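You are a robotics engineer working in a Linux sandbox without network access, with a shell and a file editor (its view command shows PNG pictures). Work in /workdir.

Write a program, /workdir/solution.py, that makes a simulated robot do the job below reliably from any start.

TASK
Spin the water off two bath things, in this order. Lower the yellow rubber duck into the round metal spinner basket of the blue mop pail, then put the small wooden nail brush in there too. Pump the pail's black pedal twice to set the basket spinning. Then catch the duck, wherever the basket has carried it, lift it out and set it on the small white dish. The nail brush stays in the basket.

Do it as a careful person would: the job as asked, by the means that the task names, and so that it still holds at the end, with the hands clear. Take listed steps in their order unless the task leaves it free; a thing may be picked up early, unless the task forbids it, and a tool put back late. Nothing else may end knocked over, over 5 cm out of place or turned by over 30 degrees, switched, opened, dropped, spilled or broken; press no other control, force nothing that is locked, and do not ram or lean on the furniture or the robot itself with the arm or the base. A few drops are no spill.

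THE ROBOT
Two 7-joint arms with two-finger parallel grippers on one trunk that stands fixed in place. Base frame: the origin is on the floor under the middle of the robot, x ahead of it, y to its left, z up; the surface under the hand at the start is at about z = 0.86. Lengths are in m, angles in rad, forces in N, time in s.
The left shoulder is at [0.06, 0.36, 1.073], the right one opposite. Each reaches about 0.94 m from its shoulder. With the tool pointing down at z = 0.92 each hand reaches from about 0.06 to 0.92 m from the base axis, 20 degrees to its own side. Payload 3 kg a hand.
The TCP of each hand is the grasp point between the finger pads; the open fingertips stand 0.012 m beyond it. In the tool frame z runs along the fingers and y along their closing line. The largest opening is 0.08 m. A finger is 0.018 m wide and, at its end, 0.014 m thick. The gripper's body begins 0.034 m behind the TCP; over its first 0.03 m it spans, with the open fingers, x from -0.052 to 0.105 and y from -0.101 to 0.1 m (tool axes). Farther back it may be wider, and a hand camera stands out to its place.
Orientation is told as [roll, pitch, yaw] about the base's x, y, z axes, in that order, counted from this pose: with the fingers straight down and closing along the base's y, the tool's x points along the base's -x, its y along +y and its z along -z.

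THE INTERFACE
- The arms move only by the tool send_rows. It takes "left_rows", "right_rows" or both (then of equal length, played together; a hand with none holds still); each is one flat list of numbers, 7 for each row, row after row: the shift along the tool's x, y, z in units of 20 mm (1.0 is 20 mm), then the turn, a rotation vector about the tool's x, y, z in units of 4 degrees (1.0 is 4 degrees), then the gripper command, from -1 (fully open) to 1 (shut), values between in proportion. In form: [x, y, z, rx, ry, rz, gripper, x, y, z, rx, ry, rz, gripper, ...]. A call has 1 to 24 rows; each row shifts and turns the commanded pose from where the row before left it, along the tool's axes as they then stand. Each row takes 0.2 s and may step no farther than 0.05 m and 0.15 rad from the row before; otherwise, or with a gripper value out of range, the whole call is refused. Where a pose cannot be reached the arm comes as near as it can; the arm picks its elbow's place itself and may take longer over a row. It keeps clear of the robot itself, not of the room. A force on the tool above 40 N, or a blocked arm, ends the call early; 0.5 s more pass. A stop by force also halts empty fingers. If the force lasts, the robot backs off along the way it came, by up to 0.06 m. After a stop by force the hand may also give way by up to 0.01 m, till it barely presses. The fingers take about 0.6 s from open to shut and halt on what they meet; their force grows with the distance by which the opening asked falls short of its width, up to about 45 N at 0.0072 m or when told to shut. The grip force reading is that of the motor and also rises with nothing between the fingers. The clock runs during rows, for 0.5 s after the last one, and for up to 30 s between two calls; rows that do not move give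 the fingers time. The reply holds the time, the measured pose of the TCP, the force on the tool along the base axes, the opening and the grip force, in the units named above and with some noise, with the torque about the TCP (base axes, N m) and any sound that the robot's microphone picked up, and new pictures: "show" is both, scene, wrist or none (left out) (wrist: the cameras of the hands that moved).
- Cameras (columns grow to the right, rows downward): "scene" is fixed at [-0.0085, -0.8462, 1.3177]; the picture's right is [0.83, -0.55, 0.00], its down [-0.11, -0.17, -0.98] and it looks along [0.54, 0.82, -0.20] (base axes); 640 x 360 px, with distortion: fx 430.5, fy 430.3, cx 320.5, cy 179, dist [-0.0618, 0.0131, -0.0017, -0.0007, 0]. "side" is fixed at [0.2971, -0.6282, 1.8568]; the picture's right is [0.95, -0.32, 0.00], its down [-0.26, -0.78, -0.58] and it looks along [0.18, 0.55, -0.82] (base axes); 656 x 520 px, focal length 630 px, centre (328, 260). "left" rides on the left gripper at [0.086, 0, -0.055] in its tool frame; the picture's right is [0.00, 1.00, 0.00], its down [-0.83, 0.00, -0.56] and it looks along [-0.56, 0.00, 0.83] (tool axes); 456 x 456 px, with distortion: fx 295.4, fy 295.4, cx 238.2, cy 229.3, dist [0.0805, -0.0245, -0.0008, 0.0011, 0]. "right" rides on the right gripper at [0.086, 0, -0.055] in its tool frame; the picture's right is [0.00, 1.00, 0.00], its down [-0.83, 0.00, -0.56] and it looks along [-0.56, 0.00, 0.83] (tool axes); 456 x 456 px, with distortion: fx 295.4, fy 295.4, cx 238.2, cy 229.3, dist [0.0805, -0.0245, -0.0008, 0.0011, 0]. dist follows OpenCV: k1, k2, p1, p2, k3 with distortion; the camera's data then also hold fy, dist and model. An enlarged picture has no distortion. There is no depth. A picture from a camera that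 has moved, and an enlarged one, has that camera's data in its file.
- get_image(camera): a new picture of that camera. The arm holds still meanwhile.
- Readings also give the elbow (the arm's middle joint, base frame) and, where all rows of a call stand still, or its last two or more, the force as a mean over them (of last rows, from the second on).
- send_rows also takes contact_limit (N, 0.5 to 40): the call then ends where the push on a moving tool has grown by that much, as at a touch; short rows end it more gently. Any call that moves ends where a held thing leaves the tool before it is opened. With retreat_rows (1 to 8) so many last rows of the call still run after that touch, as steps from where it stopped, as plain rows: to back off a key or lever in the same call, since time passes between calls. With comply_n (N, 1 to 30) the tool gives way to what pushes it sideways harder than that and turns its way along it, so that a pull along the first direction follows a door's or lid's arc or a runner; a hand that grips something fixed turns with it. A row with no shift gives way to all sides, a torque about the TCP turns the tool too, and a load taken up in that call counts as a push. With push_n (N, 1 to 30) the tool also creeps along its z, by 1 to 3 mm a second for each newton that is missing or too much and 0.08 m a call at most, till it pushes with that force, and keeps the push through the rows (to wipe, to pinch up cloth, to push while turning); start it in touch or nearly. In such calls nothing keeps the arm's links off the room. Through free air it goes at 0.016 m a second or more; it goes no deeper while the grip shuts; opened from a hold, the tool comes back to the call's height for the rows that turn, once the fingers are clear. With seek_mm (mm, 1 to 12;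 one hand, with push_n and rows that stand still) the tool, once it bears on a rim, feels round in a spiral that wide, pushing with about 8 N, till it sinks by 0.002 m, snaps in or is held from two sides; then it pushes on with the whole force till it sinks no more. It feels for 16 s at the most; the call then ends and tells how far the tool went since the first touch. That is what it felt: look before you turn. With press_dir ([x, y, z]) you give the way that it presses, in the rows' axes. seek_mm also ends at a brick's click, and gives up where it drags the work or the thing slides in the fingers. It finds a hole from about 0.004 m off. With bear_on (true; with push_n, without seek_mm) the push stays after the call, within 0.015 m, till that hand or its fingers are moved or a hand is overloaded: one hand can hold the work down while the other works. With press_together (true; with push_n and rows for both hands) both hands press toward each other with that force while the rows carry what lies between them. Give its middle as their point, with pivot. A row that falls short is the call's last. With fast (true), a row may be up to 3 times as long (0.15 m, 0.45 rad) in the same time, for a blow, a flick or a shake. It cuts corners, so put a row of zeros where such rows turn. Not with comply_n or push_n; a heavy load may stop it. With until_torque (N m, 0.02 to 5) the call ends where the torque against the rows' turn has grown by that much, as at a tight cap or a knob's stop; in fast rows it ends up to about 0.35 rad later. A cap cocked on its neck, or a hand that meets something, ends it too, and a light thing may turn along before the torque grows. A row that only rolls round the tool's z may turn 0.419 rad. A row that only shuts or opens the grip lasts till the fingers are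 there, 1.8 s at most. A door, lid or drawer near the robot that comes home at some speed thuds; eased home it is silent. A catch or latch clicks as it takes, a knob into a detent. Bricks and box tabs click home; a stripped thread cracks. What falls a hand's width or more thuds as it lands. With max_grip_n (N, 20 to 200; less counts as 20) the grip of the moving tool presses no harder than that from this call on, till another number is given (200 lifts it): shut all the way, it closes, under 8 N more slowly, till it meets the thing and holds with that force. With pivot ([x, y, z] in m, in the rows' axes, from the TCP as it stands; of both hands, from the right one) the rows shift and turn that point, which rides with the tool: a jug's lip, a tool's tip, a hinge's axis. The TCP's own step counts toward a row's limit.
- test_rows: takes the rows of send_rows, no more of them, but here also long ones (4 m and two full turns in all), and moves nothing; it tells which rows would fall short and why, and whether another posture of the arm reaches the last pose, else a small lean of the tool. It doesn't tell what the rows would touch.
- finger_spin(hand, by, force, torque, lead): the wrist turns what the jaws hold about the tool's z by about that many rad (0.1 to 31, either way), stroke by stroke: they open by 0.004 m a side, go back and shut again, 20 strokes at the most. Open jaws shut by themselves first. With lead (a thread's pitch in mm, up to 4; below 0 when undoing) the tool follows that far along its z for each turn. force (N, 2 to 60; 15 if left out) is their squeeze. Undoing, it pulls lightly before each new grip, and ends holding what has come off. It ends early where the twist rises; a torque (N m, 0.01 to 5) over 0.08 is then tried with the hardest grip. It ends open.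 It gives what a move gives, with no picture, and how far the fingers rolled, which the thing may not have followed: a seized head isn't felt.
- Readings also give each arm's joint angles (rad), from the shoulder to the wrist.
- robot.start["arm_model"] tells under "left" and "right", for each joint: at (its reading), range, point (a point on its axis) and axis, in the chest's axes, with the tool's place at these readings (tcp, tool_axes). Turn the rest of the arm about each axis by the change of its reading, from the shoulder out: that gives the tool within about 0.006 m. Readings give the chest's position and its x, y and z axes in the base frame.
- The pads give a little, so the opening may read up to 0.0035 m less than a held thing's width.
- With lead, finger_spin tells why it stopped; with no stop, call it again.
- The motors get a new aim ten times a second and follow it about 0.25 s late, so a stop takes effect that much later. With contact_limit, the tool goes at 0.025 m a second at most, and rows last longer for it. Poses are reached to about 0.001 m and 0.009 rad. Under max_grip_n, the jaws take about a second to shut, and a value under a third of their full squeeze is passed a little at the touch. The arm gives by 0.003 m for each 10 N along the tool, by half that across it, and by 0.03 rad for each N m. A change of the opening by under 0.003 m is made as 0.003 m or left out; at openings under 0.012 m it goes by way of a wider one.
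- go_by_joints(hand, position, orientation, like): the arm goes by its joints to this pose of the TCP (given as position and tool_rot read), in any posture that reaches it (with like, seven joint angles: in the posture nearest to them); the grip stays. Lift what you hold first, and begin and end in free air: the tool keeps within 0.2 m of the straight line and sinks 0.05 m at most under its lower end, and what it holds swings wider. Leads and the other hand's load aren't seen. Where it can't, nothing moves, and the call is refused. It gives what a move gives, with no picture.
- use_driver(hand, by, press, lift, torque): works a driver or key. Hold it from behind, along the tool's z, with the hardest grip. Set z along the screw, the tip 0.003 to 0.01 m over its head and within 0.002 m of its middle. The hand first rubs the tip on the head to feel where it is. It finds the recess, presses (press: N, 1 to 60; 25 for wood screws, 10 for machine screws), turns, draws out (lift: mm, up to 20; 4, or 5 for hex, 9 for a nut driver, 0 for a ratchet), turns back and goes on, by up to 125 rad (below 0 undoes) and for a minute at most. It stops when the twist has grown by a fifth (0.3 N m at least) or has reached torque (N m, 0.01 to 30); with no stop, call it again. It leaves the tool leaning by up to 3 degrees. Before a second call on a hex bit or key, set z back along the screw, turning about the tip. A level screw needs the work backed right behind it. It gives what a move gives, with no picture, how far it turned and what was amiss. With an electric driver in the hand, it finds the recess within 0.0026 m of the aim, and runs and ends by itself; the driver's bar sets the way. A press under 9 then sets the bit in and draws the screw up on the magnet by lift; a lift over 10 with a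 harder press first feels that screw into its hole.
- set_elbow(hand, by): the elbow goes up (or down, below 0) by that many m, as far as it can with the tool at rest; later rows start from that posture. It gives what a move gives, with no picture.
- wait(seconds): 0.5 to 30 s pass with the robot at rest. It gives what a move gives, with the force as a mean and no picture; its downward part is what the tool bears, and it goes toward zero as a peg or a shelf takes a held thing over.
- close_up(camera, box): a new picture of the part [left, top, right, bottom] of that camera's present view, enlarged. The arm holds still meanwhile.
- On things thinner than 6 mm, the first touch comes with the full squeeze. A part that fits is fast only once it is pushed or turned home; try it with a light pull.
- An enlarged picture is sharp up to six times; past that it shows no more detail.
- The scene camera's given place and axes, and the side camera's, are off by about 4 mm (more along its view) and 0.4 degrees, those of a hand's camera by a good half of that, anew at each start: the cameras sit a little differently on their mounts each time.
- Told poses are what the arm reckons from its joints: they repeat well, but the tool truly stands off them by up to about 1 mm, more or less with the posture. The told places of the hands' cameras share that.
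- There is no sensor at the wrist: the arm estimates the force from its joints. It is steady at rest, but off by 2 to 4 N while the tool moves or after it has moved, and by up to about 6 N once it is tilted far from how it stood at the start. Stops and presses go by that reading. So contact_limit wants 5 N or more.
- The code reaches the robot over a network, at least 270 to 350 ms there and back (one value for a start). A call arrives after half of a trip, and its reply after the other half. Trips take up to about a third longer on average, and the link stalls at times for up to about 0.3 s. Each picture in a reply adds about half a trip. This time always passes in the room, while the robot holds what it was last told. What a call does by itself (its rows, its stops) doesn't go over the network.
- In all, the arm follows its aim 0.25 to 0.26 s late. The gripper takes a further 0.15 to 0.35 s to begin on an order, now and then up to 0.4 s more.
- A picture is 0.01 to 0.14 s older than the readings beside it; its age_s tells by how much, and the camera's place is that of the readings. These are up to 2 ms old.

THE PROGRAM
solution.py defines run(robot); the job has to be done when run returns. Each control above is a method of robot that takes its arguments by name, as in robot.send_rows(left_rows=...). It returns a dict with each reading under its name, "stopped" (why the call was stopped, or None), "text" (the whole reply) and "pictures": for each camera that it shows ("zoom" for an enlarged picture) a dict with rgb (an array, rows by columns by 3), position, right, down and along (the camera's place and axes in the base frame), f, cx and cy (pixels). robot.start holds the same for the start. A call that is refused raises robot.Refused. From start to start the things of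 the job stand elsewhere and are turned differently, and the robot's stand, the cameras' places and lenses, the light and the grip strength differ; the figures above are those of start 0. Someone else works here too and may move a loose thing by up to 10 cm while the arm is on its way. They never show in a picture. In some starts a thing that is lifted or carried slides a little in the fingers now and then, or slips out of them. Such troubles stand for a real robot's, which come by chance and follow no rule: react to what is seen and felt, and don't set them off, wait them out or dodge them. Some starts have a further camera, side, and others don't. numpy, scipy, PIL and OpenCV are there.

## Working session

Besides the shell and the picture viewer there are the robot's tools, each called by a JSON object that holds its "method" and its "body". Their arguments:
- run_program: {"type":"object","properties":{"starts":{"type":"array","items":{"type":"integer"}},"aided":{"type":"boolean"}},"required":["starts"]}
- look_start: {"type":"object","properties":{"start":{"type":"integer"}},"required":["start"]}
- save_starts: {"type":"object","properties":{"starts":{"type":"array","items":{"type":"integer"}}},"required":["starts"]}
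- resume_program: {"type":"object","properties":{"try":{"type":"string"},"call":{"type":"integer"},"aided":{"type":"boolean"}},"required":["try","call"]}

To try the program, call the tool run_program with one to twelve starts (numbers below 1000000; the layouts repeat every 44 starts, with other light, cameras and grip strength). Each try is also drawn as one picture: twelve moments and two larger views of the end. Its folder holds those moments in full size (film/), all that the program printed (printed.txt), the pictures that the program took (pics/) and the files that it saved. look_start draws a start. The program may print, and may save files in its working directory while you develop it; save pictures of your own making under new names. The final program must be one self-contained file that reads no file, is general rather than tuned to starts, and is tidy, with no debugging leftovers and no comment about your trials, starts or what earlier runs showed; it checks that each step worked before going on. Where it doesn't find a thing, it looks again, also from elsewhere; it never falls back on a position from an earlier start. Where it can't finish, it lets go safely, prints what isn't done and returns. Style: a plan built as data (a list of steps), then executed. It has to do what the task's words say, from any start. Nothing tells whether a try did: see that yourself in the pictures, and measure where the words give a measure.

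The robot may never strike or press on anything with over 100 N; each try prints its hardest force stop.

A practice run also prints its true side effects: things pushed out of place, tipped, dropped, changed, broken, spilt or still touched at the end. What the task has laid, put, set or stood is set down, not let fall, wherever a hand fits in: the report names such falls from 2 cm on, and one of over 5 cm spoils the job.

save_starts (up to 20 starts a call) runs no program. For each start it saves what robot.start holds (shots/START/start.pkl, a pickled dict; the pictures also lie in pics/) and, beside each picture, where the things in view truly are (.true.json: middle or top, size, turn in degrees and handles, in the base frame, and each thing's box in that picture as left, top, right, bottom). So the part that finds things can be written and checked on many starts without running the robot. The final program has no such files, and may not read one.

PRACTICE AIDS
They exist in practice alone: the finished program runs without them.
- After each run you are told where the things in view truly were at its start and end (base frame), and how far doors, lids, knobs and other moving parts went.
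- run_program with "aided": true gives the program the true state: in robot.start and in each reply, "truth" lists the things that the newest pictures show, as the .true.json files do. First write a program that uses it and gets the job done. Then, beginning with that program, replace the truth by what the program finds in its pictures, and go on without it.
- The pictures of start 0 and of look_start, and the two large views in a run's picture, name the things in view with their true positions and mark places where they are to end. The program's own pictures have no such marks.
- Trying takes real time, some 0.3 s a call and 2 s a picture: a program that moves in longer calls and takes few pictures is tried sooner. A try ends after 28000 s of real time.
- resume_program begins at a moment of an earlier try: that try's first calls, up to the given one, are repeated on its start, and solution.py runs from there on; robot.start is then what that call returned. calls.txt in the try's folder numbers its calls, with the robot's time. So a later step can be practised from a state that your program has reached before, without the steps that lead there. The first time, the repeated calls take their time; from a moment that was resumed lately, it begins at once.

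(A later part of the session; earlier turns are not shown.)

```bash
cd /workdir && cat src/e_arm.py src/f_planner.py
```

```text
# -------------------------------------------------------------------------------- arms

FINGER = np.vstack([[0, 0.007, 0.004, 0.009], [0, 0.009, -0.009, 0.011], [0, 0.013, -0.023, 0.013],
                    *(balls([x, 0.019, -0.01], [x, 0.026, -0.029], 0.005, 3) for x in (-0.01, 0.01))])
PALM = np.vstack([balls([x, -0.093, -0.042], [x, 0.093, -0.042], 0.008, 11) for x in (-0.01, 0.01)])
HAND = np.vstack([PALM,
                  *(balls([x, -0.088, -0.06], [x, 0.088, -0.06], 0.013, 7) for x in (-0.016, 0.016)),
                  balls([0, -0.072, -0.09], [0, 0.072, -0.09], 0.028, 5),
                  balls([0.05, 0, -0.075], [0.09, 0, -0.065], 0.022, 3),
                  balls([-0.037, -0.012, -0.062], [-0.037, 0.012, -0.062], 0.018, 2),
                  balls([0, 0, -0.135], [0, 0, -0.25], 0.05, 3)])
# Balls along the forearm: distance back from the wrist, offset toward the other arm, radius.
FOREARM = np.array([[0, 0, 0.068], [0, 0.07, 0.078], [0.07, 0.085, 0.073], [0.14, 0.07, 0.08],
                    [0.2, 0.02, 0.095], [0.28, 0, 0.1], [0.36, 0, 0.105]])


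class Arm:
    """One arm: what it can reach, the room it takes, and its moves."""

    UPPER, FORE, ELBOW_OFFSET = 0.3266, 0.3928, np.radians(12.1)
    MAX_SPAN, MIN_RADIUS, MAX_TWIST = 0.705, 0.26, 2.62

    def __init__(self, robot, side):
        self.robot, self.side = robot, side
        self.sign = 1 if side == "left" else -1
        start = robot.start
        self.shoulder = start["chest position"] + np.dot(start["arm_model"][side]["point"][1], start["chest axes"])
        self.camera = Camera()
        self.read(start)
        self.opening = WIDE_OPEN

    def wrist(self, poses):
        """Where the wrist joint is, and the direction from it to the tool's axis."""
        along = axis(poses, 2)
        hub = origin(poses) - 0.207 * along
        outward = unit(hub - self.shoulder - along * dot(hub - self.shoulder, along)[..., None])
        return hub - 0.088 * outward, outward

    def span(self, poses):
        return length(self.wrist(poses)[0] - self.shoulder)

    def twist(self, poses):
        """How far the last joint stands from the middle of its range."""
        outward, facing = self.wrist(poses)[1], -axis(poses, 0)
        angle = np.arctan2(dot(facing, np.cross(outward, axis(poses, 2))), dot(facing, outward))
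        return wrap(angle + self.sign * np.pi / 4)

    def strain(self, poses):
        """A cost for awkward poses; infinite for those out of reach."""
        span, twist = self.span(poses), abs(self.twist(poses))
        outward = unit((origin(poses) - self.shoulder) * FLAT)
        lean = axis(poses, 2) * FLAT
        other_lean = lean - outward * np.maximum(dot(lean, outward), 0)[..., None]
        cost = 0.6 * ramp(span, 0.67, self.MAX_SPAN) + 2 * ramp(span, 0.36, 0.25) + 0.05 * twist
        cost += length(lean) + 2 * dot(other_lean, other_lean)
        swing = self.sign * bearing(outward)
        return cost + only((span > 0.25) & (span < self.MAX_SPAN) & (twist < self.MAX_TWIST) & (length(other_lean) < 0.6)
                           & (apart(origin(poses), self.shoulder) > self.MIN_RADIUS) & (swing > -1.2) & (swing < 1.7))

    def eased(self, poses):
        """The poses, with the fingers swung outward where the arm would else be too short."""
        hinge = np.cross(unit((origin(poses) - self.shoulder) * FLAT), UP)
        for _ in range(3):
            lean = np.clip((self.span(poses) - self.MAX_SPAN) / 0.2, 0, 0.4)
            poses = moved_to(turn(hinge, lean) @ poses, origin(poses))
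        return poses

    def bulk(self, poses, openings):
        """Centres and radii of balls that cover the fingers, the hand and the forearm."""
        fingers = [placed(poses, FINGER[:, :3] * [1, side, 1]) + (side * axis(poses, 1) * openings[..., None] / 2)[..., None, :]
                   for side in (-1, 1)]
        wrist = self.wrist(poses)[0][..., None, :]
        span, chord = length(wrist - self.shoulder)[..., None], unit(wrist - self.shoulder)
        bend = np.arccos(np.clip((span ** 2 + self.FORE ** 2 - self.UPPER ** 2) / (2 * span * self.FORE), -1, 1))
        across = unit(np.cross(chord, UP))
        back = np.cross(across, chord) * np.sin(bend + self.ELBOW_OFFSET) - chord * np.cos(bend + self.ELBOW_OFFSET)
        forearm = wrist + back * FOREARM[:, :1] + self.sign * across * FOREARM[:, 1:2]
        return (np.concatenate(fingers + [placed(poses, HAND[:, :3]), forearm], axis=-2),
                np.r_[FINGER[:, 3], FINGER[:, 3], HAND[:, 3], FOREARM[:, 2]])

    def read(self, reply):
        self.reply = reply
        self.pose = shift(np.array(reply[self.side + "_position"]))
        self.pose[:3, :3] = Rotation.from_euler("xyz", reply[self.side + "_tool_rot"]).as_matrix() @ np.diag([-1, 1, -1])
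        self.width = reply[self.side + "_grip_width"]

    @property
    def holding(self):
        return self.opening == 0 and self.width > 0.025 and self.reply[self.side + "_grip_force"] > 6

    def view(self, overview=False):
        """The hand camera's picture from the last reply."""
        picture = self.reply.get("pictures", {}).get(self.side) or self.robot.get_image(camera=self.side)["pictures"][self.side]
        return self.camera.view(picture, self.width, overview)

    def follow(self, poses, speed=0.22, rest=0, **options):
        """Plays rows through the poses, then rests for some rows; tells whether the tool got there."""
        grip, rows, waypoints = 1 - 2 * self.opening / WIDE_OPEN, [], []
        here = self.pose
        for there in poses:
            spin = Rotation.from_matrix(here[:3, :3].T @ there[:3, :3]).as_rotvec()
            step = origin(there) - origin(here)
            count = int(max(length(step) / (0.2 * speed), length(spin) / 0.14) + 0.999) or 1
            for _ in range(count):
                rows.append([*(step @ here[:3, :3] / count / 0.02), *(spin / count / np.radians(4)), grip])
                here = shift(step / count) @ here @ turn(spin / count)
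                waypoints.append(here)
        rows += [[0] * 6 + [grip]] * rest
        waypoints += [here] * rest
        for first in range(0, len(rows), 24):
            last = min(first + 24, len(rows))
            call = {key: value for key, value in options.items() if key != "show" or last == len(rows)}
            call[self.side + "_rows"] = [float(number) for row in rows[first:last] for number in row]
            self.read(self.robot.send_rows(**call))
            if self.reply["stopped"] or length(origin(self.pose) - origin(waypoints[last - 1])) > 0.025:
                return False
        return True

    def move(self, poses, **options):
        if not self.follow(poses, **options):
            raise Setback(self.reply["stopped"] or f"the {self.side} arm fell short")

    def set_fingers(self, opening, **options):
        self.opening = opening
        self.move([], rest=7 if opening == 0 else 5, **options)

    def swung(self, pose, positions):
        """The pose taken to other positions, with the last joint left as it is."""
        angles = bearing(positions - self.shoulder) - bearing(origin(pose) - self.shoulder)
        return moved_to(turn(UP, angles) @ pose, positions)

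    def route(self, start, goal):
        """Poses from the start to the goal that keep the last joint within its range."""
        def split(pose):
            hinge = np.cross(axis(pose, 2), UP)
            lean = unit(hinge) * np.arccos(np.clip(-pose[2, 2], -1, 1))
            heading = bearing(-axis(turn(-lean) @ pose, 0))
            twist = wrap(heading - bearing(origin(pose) - self.shoulder) + self.sign * np.pi / 4)
            return np.r_[origin(pose), lean, twist - self.sign * np.pi / 4]

        first, last = split(start), split(self.eased(goal))
        count = int(max(length((last - first)[:3]) / 0.04, length((last - first)[3:]) / 0.12)) + 1
        mix = np.linspace(first, last, count + 1)[1:]
        spokes = (mix[:, :3] - self.shoulder) * FLAT
        positions = mix[:, :3] + unit(spokes) * np.maximum(self.MIN_RADIUS - length(spokes), 0)[:, None]
        return self.eased(shift(positions) @ turn(mix[:, 3:6]) @ tool_pose(bearing(spokes) + mix[:, 6]))

    def travel(self, goal):
        self.move(self.route(self.pose, goal), rest=2)

    def raise_elbow(self):
        """Gives the arm the posture that its room is reckoned for."""
        self.read(self.robot.set_elbow(hand=self.side, by=0.3))

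    def park(self):
        outward = self.sign * np.pi / 4
        goal = moved_to(tool_pose(outward), (self.shoulder + 0.36 * axis(turn(UP, outward), 0)) * FLAT + UP * (TRAVEL_HEIGHT + 0.06))
        if length(origin(goal) - origin(self.pose)) > 0.01:
            self.travel(goal)


# ---------------------------------------------------------------------------- planning

HEADINGS = around(24)
PITCHES = np.arange(-4, 7) * 0.15
ROLLS = np.arange(-3, 4) * 0.15
BERTH = 0.049   # from the middle of the basket to the duck with its tail at the wall
LEANS = tool_pose(0.0, *np.meshgrid(PITCHES, ROLLS, indexing="ij"))


@dataclass
class Choice:
    """A pose for a hand, with its cost; thing is where the thing in that hand then is."""
    cost: float = np.inf
    arm: Arm = None
    tool: np.ndarray = None
    opening: float = WIDE_OPEN
    thing: np.ndarray = None

    @property
    def held(self):
        return np.linalg.inv(self.tool) @ self.thing


def batches(costs):
    """Indices of the finite costs, a few hundred at a time, the lowest first."""
    order = np.argsort(costs)[:np.isfinite(costs).sum()]
    return [order[first:first + 400] for first in range(0, len(order), 400)]


def cheapest(costs, extra, bound=np.inf):
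    """Index and sum of the least cost plus extra cost under the bound; extra is asked as needed."""
    best = None
    for batch in batches(costs):
        batch = batch[costs[batch] < bound]
        if not len(batch):
            break
        totals = costs[batch] + extra(batch, bound - costs[batch])
        if totals.min() < bound:
            best, bound = batch[totals.argmin()], totals.min()
    return best, bound


def duck_grips(pose):
    """Tool poses, openings, costs and the duck's poses once gripped: by head or, lying, body."""
    heading, pitch, roll, depth, aside, play = combinations(
        bearing(axis(pose, 0)) + HEADINGS, PITCHES, ROLLS, [0.004, 0.007, 0.01],
        [-0.007, -0.004, 0, 0.004, 0.007], [0.028, 0.014])
    tools = tool_pose(heading, pitch, roll)
    head, body = placed(pose, np.array([DUCK_HEAD, [-0.014, 0, 0.021]]))
    closing, approach = axis(tools, 1) @ pose[:3, :3], axis(tools, 2) @ pose[:3, :3]
    beak = 0.006 * ramp(abs(closing[:, 0]), 0.4, 0.75)
    offsets = np.c_[aside, np.sign(closing[:, 0]) * beak / 2, -depth]
    by_head = (abs(closing[:, 2]) < 0.32 + 0.14 * closing[:, 1] ** 2) & (approach[:, 2] < -0.8)
    by_body = (abs(closing[:, 2]) > 0.95) & (abs(pitch) < 0.35) & (roll == 0) & (aside == 0)
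    grips = np.where(by_head[:, None, None], moved_to(tools, head) @ shift(offsets),
                     moved_to(tools, body + UP * (0.017 + depth[:, None])))
    costs = only(by_head | by_body) + by_body + 0.5 * closing[:, 0] ** 4 + 2 * abs(roll)
    costs += np.interp(depth, [0.004, 0.007, 0.01], [0, 0.5, 4]) + 60 * (0.028 - play)
    costs += np.interp(abs(aside), [0, 0.004, 0.007], [0, 1, 6])
    return grips, 0.0435 + beak + play, costs, np.broadcast_to(pose, grips.shape)


def brush_grips(pose):
    """The same for the brush: across its wood; jaws that come askew turn it most of the way."""
    yaw = bearing(axis(pose, 0))
    heading, pitch, roll, along = combinations(
        yaw + HEADINGS, PITCHES[abs(PITCHES) < 0.5], ROLLS[abs(ROLLS) < 0.35],
        [-0.032, -0.025, -0.013, 0, 0.013, 0.025, 0.032])
    skew = wrap(2 * (heading - yaw)) / 2
    height = 0.006 if pose[2, 2] < -0.5 else 0.016
    points = origin(pose) + np.outer(along, axis(pose, 0)) + height * UP
    widths = (0.036 + 0.018 * abs(np.sin(skew))) / np.cos(np.minimum(abs(skew), 1))
    openings = np.minimum(widths + 0.022 + 0.02 * abs(roll), WIDE_OPEN)
    tools = moved_to(tool_pose(heading, pitch, roll), points)
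    swing = turn(axis(tools, 0), roll) @ turn(UP, skew - np.clip(0.4 * skew, -0.27, 0.27))
    costs = only(abs(skew) < 0.8) + 1.5 * abs(skew) + 6 * abs(roll) + 0.5 * (abs(along) > 0.03)
    return tools, openings, costs, shift(points) @ swing @ shift(-points) @ pose


GRIPS = {"duck": duck_grips, "brush": brush_grips}
FLOORS = {"pail": BASKET_FLOOR, "dish": DISH_FLOOR}


def hanging(shape, held, floor):
    """For each pitch of the hand: its pose as low as it can take a held thing, and a cost."""
    things = LEANS @ held
    rolls, heights = np.array(shape.rests).T
    tilts = np.arccos(np.clip(things[..., 2, 1:3] @ [np.sin(rolls), np.cos(rolls)], -1, 1))
    rest, tilt = tilts.argmin(axis=-1), tilts.min(axis=-1)
    levels = floor - (things[..., 2, :3] @ shape.hull.T).min(axis=-1) - things[..., 2, 3]
    if floor == BASKET_FLOOR:
        palm = (LEANS[..., 2, :3] @ PALM[:, :3].T - PALM[:, 3]).min(axis=-1)
        levels = np.maximum(levels, BASKET_RIM + 0.003 - palm)
    resting = floor + heights + shape.middle[2] * np.cos(rolls)
    fall = levels + shape.centre(things)[..., 2] - resting[rest]
    costs = only((tilt < shape.tilt) & (fall < 0.04)) + 40 * fall + 5 * ramp(fall, 0.016, 0.04)
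    if shape is DUCK:
        costs += 3 * tilt + (rest > 0) * (20 if floor == DISH_FLOOR else 2)
    best = np.arange(len(PITCHES)), (costs + abs(ROLLS)).argmin(axis=1)
    return shift(np.outer(levels[best], UP)) @ LEANS[best], costs[best]


def pedal_tools(pedal, tools, angle):
    """The tools moved so that the shut fingertips are on the tread, that far down."""
    tread = pedal @ shift(PEDAL_PIVOT) @ turn(LEFT, angle - PEDAL_SLOPE) @ shift(PEDAL_TREAD)
    edge = 0.012 * abs(dot(axis(tools, 1), axis(tread, 2)))[..., None] * axis(tread, 2)
    return moved_to(tools, origin(tread) + edge - 0.012 * axis(tools, 2))


class Planner:
    """Chooses poses for the hands."""

    def __init__(self, scene, arms):
        self.scene, self.arms = scene, arms
        self.mishaps = []   # tool poses that were aimed for when the hand met something
        self.relays = []    # thing and place, for each time that a thing was set aside on its way

    def above(self, poses, height):
        """The poses raised along their way of approach, which slants away from the pail's wall."""
        spokes = (origin(poses) - self.scene.spot("pail")) * FLAT
        slant = np.interp(length(spokes), [0.05, 0.11, 0.14, 0.3, 0.4], [-2.5, -1, 0.7, 0.3, 0])
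        return shift((UP + spokes * slant[..., None]) * np.asarray(height)[..., None]) @ poses

    def overhead(self, pose):
        return self.above(pose, TRAVEL_HEIGHT - origin(pose)[2])

    def column(self, arm, pose, first, last):
        """Poses along the way of approach to a pose, from one height above it to another."""
        heights = np.linspace(first, last, int(abs(first - last) / 0.035) + 2)
< truncated lines 291-307 >
...nside, over = BASKET_RADIUS - spoke, height - BASKET_RIM
        basket = np.where(spoke < PAIL_FOOT, np.hypot(np.maximum(inside, 0), np.maximum(over, 0)), 1.0)
        total = 3 * cost(wall, 0.002, 0.02, 0.003) + cost(basket, 0.001, 0.008, 0.004)
        total += 3 * cost(self.scene.counter.room(centres), 0.004, 0.03)
        # Thin things can escape the map, and the back of the counter is where things stand.
        far_back = ramp(self.scene.counter.depth(centres) + radii, 0.3, 0.38)
        total += 2 * (far_back * (height - radii < PAIL_RIM)).max(axis=1)
        for other in self.scene.poses.keys() - {"pail", "dish", name}:
            body = SHAPES[other].body
            gaps = cdist(placed(self.scene.poses[other], body[:, :3]), centres.reshape(-1, 3)) - body[:, 3:]
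            total += 2 * cost(gaps.min(axis=0).reshape(height.shape), -0.005, 0.015)
        return total

    def crowding(self, arm, tools, openings, name=None, held=None, limits=np.inf):
        """The tightness for the arm and its load on the way down to these poses, up to the limits."""
        costs, openings = np.zeros(len(tools)), np.broadcast_to(openings, len(tools))
        for height in (0, 0.02, 0.04, 0.06, 0.1, 0.15):
            some = costs < limits
            if not some.any():
                break
            poses = arm.eased(self.above(tools[some], height))
            centres, radii = arm.bulk(poses, openings[some])
            lowest = (centres[..., 2] - radii).min(axis=1) - COUNTER
            total = self.tightness(centres, radii, name) + only(lowest > 0.008) + ramp(lowest, 0.02, 0)
            if held is not None:
                body = SHAPES[name].body
                total += self.tightness(placed(poses @ held, body[:, :3]), body[:, 3], name)
            costs[some] = np.maximum(costs[some], total)
        for pose in self.mishaps:
            costs += 3 * ramp(length(origin(tools) - origin(pose)), 0.06, 0.02) * ramp(dot(axis(tools, 0), axis(pose, 0)), 0.6, 1)
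        return costs

    def hazard(self, shape, things):
        """A cost for where a thing would roll to if it fell from these poses."""
        counter, falls = self.scene.counter, origin(things)[:, 2:] - COUNTER
        ends = (shape.centre(things) + falls * (things[:, :3, :3] @ shape.bounce)) * FLAT
        costs = ramp(counter.depth(ends), 0.16, 0.02) + 0.5 * ramp(apart(ends, self.scene.spot("pail")), 0.2, 0.14)
        return costs + 0.7 * ramp(counter.room(ends + UP * (COUNTER + 0.03)), 0.15, 0.02)

    def low_way(self, arm, start, name, held, limit):
        """A way close over the counter to where a load best changes height, if there is room.

        That is close beside the pail, with the load so turned that a fall would do no harm.
        """
        counter, pail = self.scene.counter, self.scene.spot("pail")
        along = np.cross(UP, counter.inward)
        along *= np.sign((origin(start) - pail) @ along)
        angle, aside, depth = combinations(HEADINGS, [0.2, 0.22, 0.245, 0.27, 0.31], [0.12, 0.145, 0.17])
        spots = pail + np.outer(aside, along) + np.outer(depth - counter.depth(pail), counter.inward)
        ends = moved_to(turn(UP, angle) @ start, spots * FLAT + UP * origin(start)[2])
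        ends = np.vstack([arm.eased(ends), start[None]])
        costs = 3 * apart(origin(ends), pail) + 0.08 * abs(arm.twist(ends) - arm.twist(start)) + 0.2 * arm.strain(ends)
        for height in (0.0, 0.1, 0.2):
            tools = arm.eased(self.above(ends, height))
            costs += 0.7 * self.hazard(SHAPES[name], tools @ held) + only(abs(arm.twist(tools)) < arm.MAX_TWIST)
        costs += only(self.crowding(arm, ends, arm.width, name, held, limit) < limit)
        for index in np.argsort(costs)[:min(np.isfinite(costs).sum(), 60)]:
            way = arm.route(start, ends[index])
            if self.crowding(arm, way, arm.width, name, held).max() < limit:
                return [start, *way]
        return []

    def haul(self, arm, goal, name, held):
        """The legs of a way that brings a load to above the goal, high only to pass the pail's rim."""
        def in_pail(pose):
            return self.scene.in_pail(origin(pose))

        def on_counter(pose):
            return origin(pose)[2] < BASKET_FLOOR + 0.02 and not in_pail(pose)

        low_goal, outset, finish = self.above(goal, LOW_CARRY), [], []
        if on_counter(arm.pose):
            start = self.above(arm.pose, COUNTER + LOW_CARRY - placed(arm.pose @ held, SHAPES[name].hull)[:, 2].min())
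            limit = 0.4 + min(self.crowding(arm, start[None], arm.width, name, held)[0], 1.1)
            direct = [start, *arm.route(start, low_goal)]
            if on_counter(goal) and self.crowding(arm, np.array(direct), arm.width, name, held).max() < limit:
                return [direct]
            outset = self.low_way(arm, start, name, held, limit)
        if on_counter(goal):
            limit = 0.4 + min(self.crowding(arm, low_goal[None], arm.width, name, held)[0], 1.1)
            finish = self.low_way(arm, low_goal, name, held, limit)[::-1]
        up = self.ascent(arm, outset[-1] if outset else arm.pose)
        down = [*self.ascent(arm, finish[0])[::-1], finish[0]] if finish else [self.overhead(goal)]
        # The hand does its turning over the basket, which would catch the load.
        outer, inner = sorted((up[-1], down[0]), key=in_pail)
        via = arm.swung(outer, origin(inner)) if in_pail(inner) != in_pail(outer) else up[-1]
        aloft = [*up, up[-1], *arm.route(up[-1], via), *arm.route(via, down[0]), *arm.eased(np.array(down))]
        return [leg for leg in (outset, aloft, finish[1:]) if leg]

    def outlook(self, target, arms, earlier):
        """From where to look at the target: steeply, unhindered, and otherwise than the earlier poses."""
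        heading, slant = combinations(HEADINGS, [0.12, 0.27, 0.42, 0.6, 0.8])
        tools = tool_pose(heading, CAMERA_SLANT - 0.2 - slant)
        eyes = placed(tools, CAMERA_PLACE[None])[:, 0]
        back = np.tan(slant) * (TRAVEL_HEIGHT + eyes[:, 2] - target[2])
        tools = moved_to(tools, (target - eyes - back[:, None] * axis(turn(UP, heading), 0)) * FLAT + UP * TRAVEL_HEIGHT)
        eyes += origin(tools)
        depth = self.scene.counter.depth
        costs = 1.5 * abs(slant - 0.27) + only((depth(origin(tools) - 0.25 * axis(tools, 2)) < 0.29) & (depth(eyes) < 0.4))
        costs += 3 * self.scene.behind_pail(eyes[:, None], target + ring(0.06, 0.0, 12)).mean(axis=1)
        for pose in earlier:
            costs += ramp(abs(wrap(heading - bearing(-axis(pose, 0)))), 1.6, 0)
        choices = []
        for rank, arm in enumerate(arms):
            totals = costs + 0.2 * arm.strain(tools) + 0.12 * abs(arm.twist(tools) - arm.twist(arm.pose)) + 1.3 * rank
            choices.append(Choice(totals.min(), arm, tools[totals.argmin()]))
        return min(choices, key=lambda choice: choice.cost)

    def spots(self, name, source, onward):
        """Where a thing from the source can wait on the counter for an arm, each place with a cost."""
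        counter, pail = self.scene.counter, self.scene.spot("pail")
        spots, along = counter.free_spots(), np.cross(UP, counter.inward)
        spots = spots[apart(spots, onward.shoulder) < 0.85]
        for other in self.scene.poses.keys() - {name}:
            spots = spots[apart(spots, self.scene.spot(other)) > SHAPES[other].radius + 0.06]
        across_pail = ((spots - pail) @ along) * ((source - pail) @ along) < 0
        costs = 2 * ramp(apart(spots, onward.shoulder), 0.7, 0.9) + apart(spots, source)
        costs += 2 * ramp(apart(spots, pail), 0.29, 0.19)
        costs += 2 * ramp(apart(spots, self.scene.spot("pedal")), 0.2, 0.12)
        costs += ramp(counter.depth(spots), 0.13, 0.05)
        costs += ramp(counter.room(spots + 0.1 * UP), 0.15, 0.05)
        return spots, costs + 1.5 * (across_pail & ~self.scene.in_pail(source))

    @cached_property
    def hindrance(self):
        """For twelve places of the duck in the basket, what it adds to the cost for the brush."""
        middle = shift(self.scene.spot("pail") * FLAT + UP * BASKET_FLOOR)
        pitch, along = combinations([-0.3, 0.3], [-0.025, 0.025])
        tools = middle @ moved_to(tool_pose(0.0, pitch), np.outer(along, AHEAD) + 0.016 * UP)
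        grips = [Choice(0.0, arm, tool, thing=middle) for arm in self.arms for tool in tools]
        costs = np.full(12, 8.0)
        for index, duck in enumerate(middle @ turn(UP, around(12) + np.pi) @ shift(-BERTH * AHEAD)):
            with self.scene.supposing("duck", duck):
                for grip in grips:
                    setting = self.setting(grip, "brush", 0.054, "pail", bound=costs[index])
                    costs[index] = min(costs[index], setting.cost)
        return costs - costs.min()

    def setting(self, grip, name, opening, place, onward=None, bound=np.inf):
        """How a gripped thing is best set in its place, or on the counter for an onward arm."""
        arm, held = grip.arm, grip.held
        shape, goal = SHAPES[name], self.scene.spot(place)
        floor = COUNTER if onward else FLOORS[place]
        hands, pitch_costs = hanging(shape, held, floor)
        if onward:
            spots, spot_costs = self.spots(name, origin(grip.thing), onward)
        elif place == "pail":
            along, across = combinations(np.arange(-4, 8) * 0.0085, np.arange(-2, 3) * 0.011)
            spots, spot_costs = np.c_[along, across, 0 * along], 0 * along
        else:
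            spots, spot_costs = goal[None], np.zeros(1)
        heading, pitch, spot = combinations(HEADINGS, np.flatnonzero(pitch_costs < bound), np.arange(len(spots)))
        if not len(heading):
            return Choice()
        tools = turn(UP, heading) @ hands[pitch]
        if floor == BASKET_FLOOR:
            tools = shift(goal * FLAT + placed(turn(UP, heading), spots[spot][:, None])[:, 0]) @ tools
        else:
            tools = shift((spots[spot] - shape.centre(tools @ held)) * FLAT) @ tools
        things = tools @ held
        centres = shape.centre(things)
        costs = pitch_costs[pitch] + spot_costs[spot] + arm.strain(tools)
        costs += 0.1 * abs(arm.twist(tools) - arm.twist(grip.tool))
        if floor == BASKET_FLOOR and shape is DUCK:
            # Tail to the wall: the spin then leaves its head near the middle, and the brush has room.
            askew = abs(wrap(bearing(goal - centres) - bearing(axis(things, 0))))
            costs += 200 * abs(apart(centres, goal) - BERTH) + askew + 6 * ramp(askew, 0.2, 0.9)
            costs += np.interp(bearing(centres - goal), around(12), self.hindrance, period=2 * np.pi)
        elif shape is DUCK:
            costs += 0.5 * self.hazard(shape, shift(LOW_CARRY * UP) @ things)
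        elif onward:
            costs += 1 - abs(dot(axis(things, 0), unit((centres - onward.shoulder) * FLAT)))
        best, cost = cheapest(costs, lambda some, limits: self.crowding(arm, tools[some], opening, name, held, limits), bound)
        return Choice() if best is None else Choice(cost, arm, tools[best], opening, things[best])

    def grips(self, name):
        """Safe grips on a thing as it lies; awkward ones only if there are too few others."""
        shape, pail = SHAPES[name], self.scene.spot("pail")
        tools, openings, costs, things = GRIPS[name](self.scene.poses[name])
        if not self.scene.in_pail(self.scene.spot(name)):
            swung = apart(placed(things, shape.body[:, :3]), pail) - shape.body[:, 3]
            costs = costs + 2 * ramp(swung.min(axis=1), PAIL_FOOT + 0.006, PAIL_FOOT - 0.01)
        for arm in self.arms:
            totals, good = costs + arm.strain(tools), 0
            for batch in batches(totals):
                crowding = self.crowding(arm, tools[batch], openings[batch], name)
                for index, total in zip(batch, totals[batch] + crowding):
                    if total < np.inf:
                        yield Choice(total, arm, tools[index], openings[index], things[index])
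                good += np.sum(crowding < 1.5)
                if good > 300:
                    break

    def transfer(self, name, place, onward=None, bound=np.inf):
        """The grip and the setting that together cost least, and that cost."""
        floor = COUNTER if onward else FLOORS[place]
        ranked = [(grip.cost + hanging(SHAPES[name], grip.held, floor)[1].min(), grip) for grip in self.grips(name)]
        best, tried, budget = (bound, None, None), set(), 60
        for least, grip in sorted(ranked, key=lambda entry: entry[0]):
            if least + 0.5 >= best[0] or budget <= 0:
                break
            hold = (grip.arm.side, *np.round(grip.held, 3).flat)
            if hold not in tried:
                tried.add(hold)
                setting = self.setting(grip, name, 0.054, place, onward, best[0] - grip.cost - 0.1)
                if setting.arm:
                    best = (grip.cost + setting.cost, grip, setting)
                budget -= 2 if best[1] else 0.2
        return best

    def next_move(self, name, place):
        """A grip for taking a thing to its place, and the onward arm if it is first set aside."""
        least, grip, _ = self.transfer(name, place)
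        move, bother = (grip, None), 1.5 + 5 * self.relays.count((name, place))
        for onward in sorted(self.arms, key=lambda arm: apart(arm.shoulder, self.scene.spot(place))):
            if least < bother + 2:
                break
            first, grip, setting = self.transfer(name, place, onward, bound=least - bother - 1)
            if grip:
                with self.scene.supposing(name, SHAPES[name].settled(setting.thing, COUNTER)):
                    second, second_grip, _ = self.transfer(name, place, bound=least - bother - first)
                if second_grip or not move[0]:
                    least, move = first + bother + second, (grip, onward)
        if not move[0]:
            raise Setback(f"no safe grip on the {name} was found")
        return move

    def pedal_press(self):
        """The arm and the hand's turn for pressing the pedal, with the fingertips on its tread."""
        pedal = self.scene.poses["pedal"]
        askew, pitch, roll = combinations(np.arange(-3, 4) * 0.3, [-0.45, -0.3, -0.15], ROLLS[1:-1])
        tools = tool_pose(bearing(-axis(pedal, 0)) + askew, pitch, roll)
        top, bottom = (pedal_tools(pedal, tools, angle) for angle in (0.0, PEDAL_TRAVEL))
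        choices = []
        for arm in self.arms:
            costs = 4 * abs(pitch + 0.3) + askew ** 2 + 3 * abs(roll)
            for poses in (top, bottom):
                costs += arm.strain(poses) + self.crowding(arm, poses, 0.0, "pedal")
            choices.append(Choice(costs.min(), arm, top[costs.argmin()], 0.0))
        best = min(choices, key=lambda choice: choice.cost)
        if best.cost == np.inf:
            raise Setback("no safe way to the pedal was found")
        return best
```

```bash
cd /workdir && cat src/g_job.py; cat dbg.py
```

```text
# --------------------------------------------------------------------------------- job

class Job:
    """The robot at work: its checks and actions."""

    GRIP_FORCE = {"duck": 20, "brush": 25}
    HOVER = 0.07

    def __init__(self, robot):
        self.arms = [Arm(robot, side) for side in ("left", "right")]
        self.scene = Scene()
        self.planner = Planner(self.scene, self.arms)
        self.arm = None             # the arm at work; the other one is parked
        self.load = None            # the name of what it holds
        self.held = None            # the pose of that in the tool's frame
        self.onward = None          # the arm for which that is set aside on the counter, if any
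        self.strokes = 0
        self.before_spin = None     # where the things lay in the pail
        self.outlooks = []          # target and tool pose of each look
        self.fresh = []             # target and view of each look since things last changed
        self.start_views = [arm.view(overview=True) for arm in self.arms]
        for view in self.start_views:
            self.scene.counter.carve(view)
        self.start_views += [Camera().view(picture, overview=True)
                             for name, picture in robot.start["pictures"].items() if name in ("scene", "side")]

    # Moving.

    def use(self, arm):
        for other in self.arms:
            if other is not arm:
                other.park()
        self.arm = arm

    def follow_load(self):
        """Keeps the scene up to date with what the hand holds, and notices when that is lost."""
        if self.load:
            self.scene.poses[self.load] = self.arm.pose @ self.held
            if not self.arm.holding:
                raise Setback(f"the {self.load} slipped out of the fingers")

    def lower(self, pose, height, force=8, slack=0.006, **options):
        """Feels its way down to a height above the pose; a touch before that is a setback, but for some slack."""
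        self.fresh = []
        start = origin(self.arm.pose)[2] - origin(pose)[2]
        way = self.planner.column(self.arm, pose, max(start, height), height)
        self.arm.follow(way, rest=1, contact_limit=force, **options)
        self.follow_load()
        if origin(self.arm.pose)[2] - origin(pose)[2] > height + slack:
            self.planner.mishaps.append(pose)
            raise Setback("the hand met something on its way down")

    def rise(self):
        if origin(self.arm.pose)[2] < TRAVEL_HEIGHT - 0.015:
            self.arm.move(self.planner.ascent(self.arm, self.arm.pose))
            self.follow_load()

    def recover(self):
        """After a setback: lets go unless a thing is safely held, and takes the hand up."""
        self.fresh = []
        if self.arm is None:
            return
        if self.load and not self.arm.holding:
            self.scene.poses[self.load] = self.arm.pose @ self.held
            self.load = None
        if not self.load and 0.01 < self.arm.width and self.arm.opening == 0:
            self.arm.set_fingers(0.07)
        self.rise()

    # Looking.

    def look(self, target, arm=None):
        """Takes a view of the target from a new direction, if a hand gets near it."""
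        arms = [arm] if arm else [self.arm] if self.load else sorted(self.arms, key=lambda each: each is not self.arm)
        choice = self.planner.outlook(target, arms, [pose for aim, pose in self.outlooks[-3:] if apart(aim, target) < 0.1])
        if choice.cost == np.inf:
            return
        self.use(choice.arm)
        self.outlooks.append((target, choice.tool))
        self.arm.opening = 0.0 if self.load else WIDE_OPEN
        self.arm.follow(self.arm.route(self.arm.pose, choice.tool), rest=2, show="wrist")
        self.follow_load()
        view = self.arm.view(overview=target[2] < BASKET_FLOOR)
        if target[2] < BASKET_FLOOR:
            self.scene.counter.carve(view)
        self.fresh.append((target, view))

    def sights(self, target, count):
        """At least so many fresh views of the target, or none."""
        for _ in range(count + 1):
            views = [view for aim, view in self.fresh if length(aim - target) < 0.09][-3:]
            if len(views) >= count:
                return views
            self.look(target)
        return []

    def aim(self, name, point):
        """What to look at for a thing that may be at the point: all of the basket, if it is in there."""
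        if name == "pail" or (name in GRIPS and self.scene.in_pail(point)):
            return (point if name == "pail" else self.scene.spot("pail")) * FLAT + UP * BASKET_FLOOR
        return point * FLAT + UP * (COUNTER + 0.02)

    def places_for(self, name):
        """Where to look for a thing, the likeliest place first."""
        centre = self.scene.spot("pail") if self.known("pail") else 0.4 * AHEAD
        if self.known(name):
            near = self.scene.spot(name)
        else:
            guess = self.scene.search(name, self.start_views, centre, 0.9)
            near = SHAPES[name].centre(guess.pose) if guess.likely else centre
        places = sorted(self.scene.counter.lookouts(centre), key=lambda place: apart(place, near))
        return [near, near] + ([centre] if name in GRIPS else []) + places

    def stays(self, name, views):
        """Whether the views show a thing where it was last seen."""
        fit = self.scene.track(name, views)
        return fit.likely and apart(origin(fit.pose), origin(self.scene.poses[name])) < 0.01

    def find(self, name):
        """Looks for a thing until views from two sides agree on it; gives those views."""
        for place in self.places_for(name):
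            views = self.sights(self.aim(name, place), 1)
            if name in GRIPS and self.scene.in_pail(place):
                views = self.find("pail")
            guess = self.scene.search(name, views, place, 0.25) if views else Fit()
            if guess.likely:
                spot = SHAPES[name].centre(guess.pose)
                views = self.sights(self.aim(name, spot), 2)
                fit = self.scene.examine(SHAPES[name], views, spot)
                # Reflections in the basket blur the outlines of what lies there.
                if fit.sure or (fit.score > 0.18 and name in GRIPS and self.scene.in_pail(spot)):
                    self.scene.note(name, fit.pose)
                    return views
            self.fresh = []
        raise Failure(f"the {name} was not found")

    def get_ready(self, arm):
        """Takes an arm into use; its camera has to have compared a few views of the counter."""
        self.use(arm)
        places = self.scene.counter.lookouts(self.scene.spot("pail"))
        target = min(places[~self.scene.in_pail(places)], key=lambda place: abs(apart(place, arm.shoulder) - 0.55))
        for _ in range(3):
            if len(arm.camera.matches) < 3:
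                self.look(target, arm)

    # Carrying things.

    def approach(self, name, pose, heights):
        """Goes down toward a pose; at each height a look has to show the thing in its place."""
        self.arm.travel(self.planner.overhead(pose))
        self.arm.raise_elbow()
        for height in heights:
            self.lower(pose, height, show="wrist")
            if not self.stays(name, [self.arm.view()]):
                raise Setback(f"the {name} is no longer where it was")

    def see_load(self, view):
        fit = self.scene.track_in_hand(self.load, self.arm.pose, view)
        if fit.likely:
            self.held = np.linalg.inv(self.arm.pose) @ fit.pose
            self.follow_load()

    def pick(self, name, grip):
        self.get_ready(grip.arm)
        self.arm.opening = grip.opening
        if self.scene.in_pail(self.scene.spot(name)):
            # Down there the hand's own shadow leaves too little to see.
            self.approach(name, grip.tool, [self.HOVER])
            self.lower(grip.tool, 0.0)
        else:
            self.approach(name, grip.tool, [self.HOVER, 0.0])
        self.arm.set_fingers(0.0, max_grip_n=self.GRIP_FORCE[name])
        if not self.arm.holding or self.arm.width > 0.056:
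            raise Setback(f"the fingers didn't close well on the {name}")
        self.load, self.held = name, np.linalg.inv(grip.tool) @ grip.thing
        self.arm.move([self.planner.above(grip.tool, 0.025)], speed=0.025, rest=1, show="wrist")
        self.follow_load()
        self.see_load(self.arm.view())

    def choose_setting(self, place):
        opening = min(self.arm.width + 0.016, WIDE_OPEN)
        grip = Choice(0.0, self.arm, self.arm.pose, thing=self.arm.pose @ self.held)
        for onward in (self.onward, self.arm):
            setting = self.planner.setting(grip, self.load, opening, place, onward)
            if setting.arm:
                self.onward = onward
                return setting
        raise Setback(f"no safe way to set the {self.load} down was found")

    def check_place(self, place, view):
        if not self.onward and not self.stays(place, [view]):
            self.recover()
            self.find(place)
            raise Setback(f"the {place} was not where it was expected")

    def haul(self, goal, show="none"):
        *first_legs, last_leg = self.planner.haul(self.arm, goal, self.load, self.held)
        for leg in first_legs:
            self.arm.move(leg)
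            self.follow_load()
        self.arm.move(last_leg, rest=1, show=show)
        self.follow_load()

    def set_down(self, place):
        self.haul(self.choose_setting(place).tool, show="wrist")
        view = self.arm.view()
        self.see_load(view)
        self.check_place(place, view)
        setting = self.choose_setting(place)
        self.haul(setting.tool)
        self.arm.raise_elbow()
        self.lower(setting.tool, 0.02, show="wrist")
        if place == "dish":
            self.check_place(place, self.arm.view())
        self.lower(setting.tool, -0.001, force=5, slack=0.012)
        self.arm.set_fingers(setting.opening)
        if self.onward:
            self.planner.relays.append((self.load, place))
        self.load = None
        self.arm.move([self.planner.above(self.arm.pose, 0.04)], speed=0.05)
        self.rise()

    def carry(self, name, place):
        if not self.load:
            grip, self.onward = self.planner.next_move(name, place)
            self.pick(name, grip)
        self.set_down(place)

    def lies(self, name, place):
        """Whether the thing is seen to lie in the pail's basket, or on the dish."""
        if self.load:
            return False
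        views = self.find(name)
        if place == "pail":
            return self.scene.in_pail(self.scene.spot(name))
        # A dish that the thing hides is taken to be where it was seen just before.
        fit = self.scene.search(place, views, self.scene.spot(name), 0.13)
        if fit.sure:
            self.scene.note(place, fit.pose)
        return apart(self.scene.spot(name), self.scene.spot(place)) < 0.014

    # Pumping.

    def find_pedal(self):
        """Looks round the pail for its pedal, then at the pedal itself."""
        views = self.find("pail")
        for side in np.cross(UP, self.scene.counter.inward) * [[-1], [1]]:
            guess = self.scene.search_pedal(views + self.start_views)
            target = PEDAL.centre(guess.pose) if guess.likely else self.scene.spot("pail") + 0.22 * side + 0.1 * UP
            views = self.sights(target, 2)
            fit = self.scene.search_pedal(views)
            if fit.sure:
                self.find("pail")
                self.scene.note("pedal", fit.pose)
                return
        raise Setback("the pedal was not found")

    def contents(self):
        """Points of the duck and the brush, as they are now seen to lie in the pail."""
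        for name in GRIPS:
            self.find(name)
        points = [placed(self.scene.poses["duck"], DUCK.body[:, :3]), self.scene.spot("brush")]
        return np.vstack(points) - self.scene.spot("pail")

    def pump(self, count):
        if self.before_spin is None:
            self.before_spin = self.contents()
        self.find_pedal()
        press = self.planner.pedal_press()
        self.get_ready(press.arm)
        self.arm.opening = 0.0
        self.approach("pedal", press.tool, [self.HOVER])
        self.lower(press.tool, 0.01)

        def arc(*shares):
            return [pedal_tools(self.scene.poses["pedal"], press.tool, share * PEDAL_TRAVEL) for share in shares]

        while self.strokes < count:
            self.arm.follow(arc(0.0, 0.3, 0.6, 0.9, 1.1), speed=0.2)
            if origin(self.arm.pose)[2] > origin(arc(0.9)[0])[2] and not self.arm.reply["stopped"]:
                self.arm.follow(arc(1.0), contact_limit=8)
            pressed = origin(self.arm.pose)[2] < origin(arc(0.8)[0])[2]
            self.strokes += pressed
            self.arm.move(arc(0.6, 0.3, 0.0, -0.35), speed=0.2)
            if not pressed:
                raise Setback("the pedal didn't go all the way down")
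        self.rise()

    def await_rest(self):
        """Watches until two pictures in a row show the duck in one place; tells if it moved."""
        self.look(self.aim("pail", self.scene.spot("pail")))
        before = 0
        for count in range(30):
            self.arm.move([], rest=5, show="wrist")
            now = cv2.blur(np.nan_to_num(self.arm.view().maps["yellow"]), (7, 7))
            if abs(now - before).sum() < 0.12 * now.sum():
                self.fresh = []
                return count > 1
            before = now
        raise Failure("the basket didn't come to rest")

    def spun(self, count):
        """Whether all strokes are made and the basket has carried its load round and stopped."""
        if self.strokes < count:
            return False
        seen_turning = self.await_rest()
        if apart(self.contents(), self.before_spin).max() > 0.004 or seen_turning:
            return True
        self.strokes = 0
        raise Setback("the strokes didn't turn the basket")

    # Beginning and end.

    def known(self, *names):
        return all(name in self.scene.poses for name in names)

    def survey(self, *names):
        self.find_pedal()
        for name in names:
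            if not self.known(name):
                self.find(name)

    def hands_clear(self):
        return self.arm is None

    def withdraw(self):
        self.use(None)

    def give_up(self):
        """Sets down what is held, on the counter if it can, and takes the hands away."""
        self.recover()
        if self.load:
            self.onward = self.arm
            self.set_down("pail")
        self.withdraw()


@dataclass
class Step:
    """A part of the job: the action is repeated until the check holds."""
    what: str
    check: Callable
    action: Callable
    arguments: tuple = ()


PLAN = [
    Step("find the things", Job.known, Job.survey, ("pail", "pedal", "dish", "brush")),
    Step("lower the duck into the basket", Job.lies, Job.carry, ("duck", "pail")),
    Step("put the brush into the basket", Job.lies, Job.carry, ("brush", "pail")),
    Step("pump the pedal twice and let the basket spin", Job.spun, Job.pump, (2,)),
    Step("set the duck on the dish", Job.lies, Job.carry, ("duck", "dish")),
    Step("leave the brush in the basket", Job.lies, Job.carry, ("brush", "pail")),
    Step("take the hands away", Job.hands_clear, Job.withdraw),
]
ATTEMPTS = 12


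def perform(job, step):
    troubled = False
    for _ in range(ATTEMPTS):
        try:
            if troubled:
                job.recover()
            troubled = False
            if step.check(job, *step.arguments):
                return
            step.action(job, *step.arguments)
        except Setback as setback:
            print(f"{step.what}: {setback}; trying again")
            troubled = True
    raise Failure("too many attempts went wrong")


def run(robot):
    job = Job(robot)
    for index, step in enumerate(PLAN):
        try:
            perform(job, step)
            print(f"done: {step.what}")
        except (Failure, robot.Refused) as failure:
            print(f"stopped: {failure}")
            for left in PLAN[index:-1]:
                print(f"not done: {left.what}")
            try:
                job.give_up()
            except (Setback, Failure, robot.Refused) as trouble:
                print(f"not done: {PLAN[-1].what} ({trouble})")
            return


# ======== debug tail
import time as _time, functools as _ft
_T={'t':0.0,'truth':{},'calls':0}
_NAMES={'duck':('rubber duck','yaw'),'brush':('nail brush','yaw'),'dish':('tablet dish','yaw'),'pail':('mop spinner basket','top'),'pedal':('mop pail pedal','pivot'),'spin':('mop spinner basket','now')}
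_print=print
def _log(*a):
    with open('log.txt','a') as f:_print(*a,file=f)
def print(*a):
    _log(*a)
    if not a[0].startswith('done'):_print(*[x[:70] for x in a])
def _p(*a): _log('%6.1f #%d'%(_T['t'],_T['calls']),*a)
def _take(rep):
    if 't' in rep:_T['t']=rep['t']
    tr=rep.get('truth')
    if tr:
        tr=tr['things'] if isinstance(tr,dict) else tr
        for k,(n,f) in _NAMES.items():
            for x in tr:
                if x['name']==n and f in x:_T['truth'][k]=x
def _err(shape,pose):
    if pose is None:return 'none'
    name=[k for k,v in SHAPES.items() if v is shape][0]
    o=origin(pose);yaw=np.degrees(bearing(axis(pose,0)))
    s='%s (%.3f %.3f %.3f) yaw %.0f up %.2f'%(name,*o,yaw,pose[2,2])
    x=_T['truth'].get(name)
    if x:
        if name=='pedal':s+=' ERR yaw %.1f'%np.degrees(wrap(np.radians(yaw)-bearing(np.array(x['axis']))+np.pi/2))
        else:
            c=np.array(x['top' if name=='pail' else 'centre'])
            me=placed(pose,np.array([[0,0,0.0375 if name=='duck' else 0]]))[0]
            s+=' ERR %.1f %.1f'%tuple((me-c)[:2]*1e3)
            if name in GRIPS:
                m=360 if name=='duck' else 180
                s+=' %.1f yaw %.0f tilt %s'%((me-c)[2]*1e3,(yaw-x['yaw']+m/2)%m-m/2,x['tilt'])
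    return s
def _wrap(cls,name,after):
    f=getattr(cls,name)
    @_ft.wraps(f)
    def g(self,*a,**k):
        t0=_time.process_time();r=f(self,*a,**k);after(self,a,k,r,_time.process_time()-t0);return r
    setattr(cls,name,g)
def _desc(c):
    if c is None or c.arm is None:return 'None'
    a=c.arm
    return '%s c%.1f (%.3f %.3f %.3f) head %.0f lean %.2f span %.2f tw %.1f op %.3f'%(a.side,c.cost,*origin(c.tool),np.degrees(bearing(-axis(c.tool,0))),np.arccos(min(1,-c.tool[2,2])),a.span(c.tool),a.twist(c.tool),c.opening)
_wrap(Scene,'search',lambda s,a,k,r,dt:_p(' search %.2f'%r.score,_err(SHAPES[a[0]],r.pose),'%d views %.1fs'%(len(a[1]),dt)))
_wrap(Scene,'track',lambda s,a,k,r,dt:_p(' track %.2f'%r.score,_err(SHAPES[a[0]],r.pose)))
_wrap(Scene,'track_in_hand',lambda s,a,k,r,dt:_p(' in hand %.2f'%r.score,_err(SHAPES[a[0]],r.pose),'held',origin(np.linalg.inv(a[1])@r.pose).round(4)))
_wrap(Scene,'search_pedal',lambda s,a,k,r,dt:_p(' pedal %.2f'%r.score,_err(PEDAL,r.pose)))
_wrap(Scene,'note',lambda s,a,k,r,dt:_p('NOTE',_err(SHAPES[a[0]],a[1]),'score %.2f'%s.contrast(SHAPES[a[0]],a[1],[v for _,v in _T['job'].fresh[-2:]])[0],'edge %.0f %.3f'%(np.degrees(bearing(s.counter.inward)),s.counter.depth(s.spot('pail')))))
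_wrap(Planner,'outlook',lambda s,a,k,r,dt:_p(' look',a[0].round(2),_desc(r)))
_wrap(Planner,'next_move',lambda s,a,k,r,dt:_p('MOVE',a,_desc(r[0]),'aside',r[1] and r[1].side,'held',origin(r[0].held).round(3),'%.1fs'%dt))
_wrap(Planner,'pedal_press',lambda s,a,k,r,dt:_p('PRESS',_desc(r)))
_wrap(Job,'choose_setting',lambda s,a,k,r,dt:_p(' setting',_desc(r),'aside',s.onward and s.onward.side,'thing',(origin(r.thing)-s.scene.spot(a[0])).round(3)))
def _legs(s,a,k,r,dt):
    _p(' haul',' '.join('%d:d%.2f,r%.2f,z%.2f'%(len(l),s.scene.counter.depth(origin(l[-1])),apart(origin(l[-1]),s.scene.spot('pail')),origin(l[-1])[2]) for l in r),'%.1fs'%dt)
_wrap(Planner,'haul',_legs)
_wrap(Job,'lower',lambda s,a,k,r,dt:_p(' lower to %.3f left %.4f'%(a[1],origin(s.arm.pose)[2]-origin(a[0])[2]-a[1])))
_wrap(Planner,'transfer',lambda s,a,k,r,dt:_p('  transfer',a[:2],[x.side for x in a[2:]],'%.1f'%r[0],_desc(r[1]),'>',_desc(r[2])))
_wrap(Camera,'calibrate',lambda s,a,k,r,dt:_p('  mount',(origin(s.mount)*1e3).round(1),(Rotation.from_matrix(s.mount[:3,:3]).as_rotvec()*1e3).round(1),len(s.matches),sum(len(m[1]) for m in s.matches),'%.1fs'%dt) if s.matches else 0)
_wrap(Arm,'set_fingers',lambda s,a,k,r,dt:_p(' fingers',a,s.width,s.reply[s.side+'_grip_force']))
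class _Robot:
    def __init__(s,r):s._r=r;s.start=r.start;s.Refused=r.Refused;_take(r.start)
    def __getattr__(s,n):
        f=getattr(s._r,n)
        def g(**k):
            _T['calls']+=1;r=f(**k);_take(r)
            if r.get('stopped'):_p('  STOP',r['stopped'][:110])
            for l in r['text'].split('\n'):
                if l and not l.startswith(('taken','stops so','t:','left_','right_','chest','left joints allow','right joints allow','stopped')):_p('  TEXT',l[:200])
            return r
        return g
_follow=Arm.follow
def _f(self,poses,**k):
    r=_follow(self,poses,**k)
    if len(poses):
        e=np.linalg.inv(poses[-1])@self.pose;a=Rotation.from_matrix(e[:3,:3]).magnitude()
        if length(origin(e))>0.003 or a>0.02:_p('  off',self.side,((origin(self.pose)-origin(poses[-1]))*1e3).round(1),'%.3f'%a,'span %.3f tw %.2f'%(self.span(poses[-1]),self.twist(poses[-1])),self.reply[self.side+'_joint angles'],self.reply[self.side+'_contact_force'])
        w=self.wrist(self.pose)[0];sp=length(w-self.shoulder);ch=unit(w-self.shoulder);el=np.array(self.reply[self.side+'_elbow'])-self.shoulder
        ac=unit(np.cross(ch,UP));sw=np.degrees(np.arctan2(el@ac,el@np.cross(ac,ch)))
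        if abs(sw)>35 or (origin(self.pose)[2]<1.12 and abs(sw)>18):_p('  swivel %.0f'%sw,self.side,self.reply[self.side+'_joint angles'],self.reply[self.side+'_contact_force'])
    return r
Arm.follow=_f
_init=Job.__init__
def _i(self,robot):_T['job']=self;_init(self,robot)
Job.__init__=_i
_run=run
def run(robot):
    _run(_Robot(robot))
    _p('END cpu %.0f'%_time.process_time(),'spin',_T['truth'].get('spin',{}).get('now'))
```

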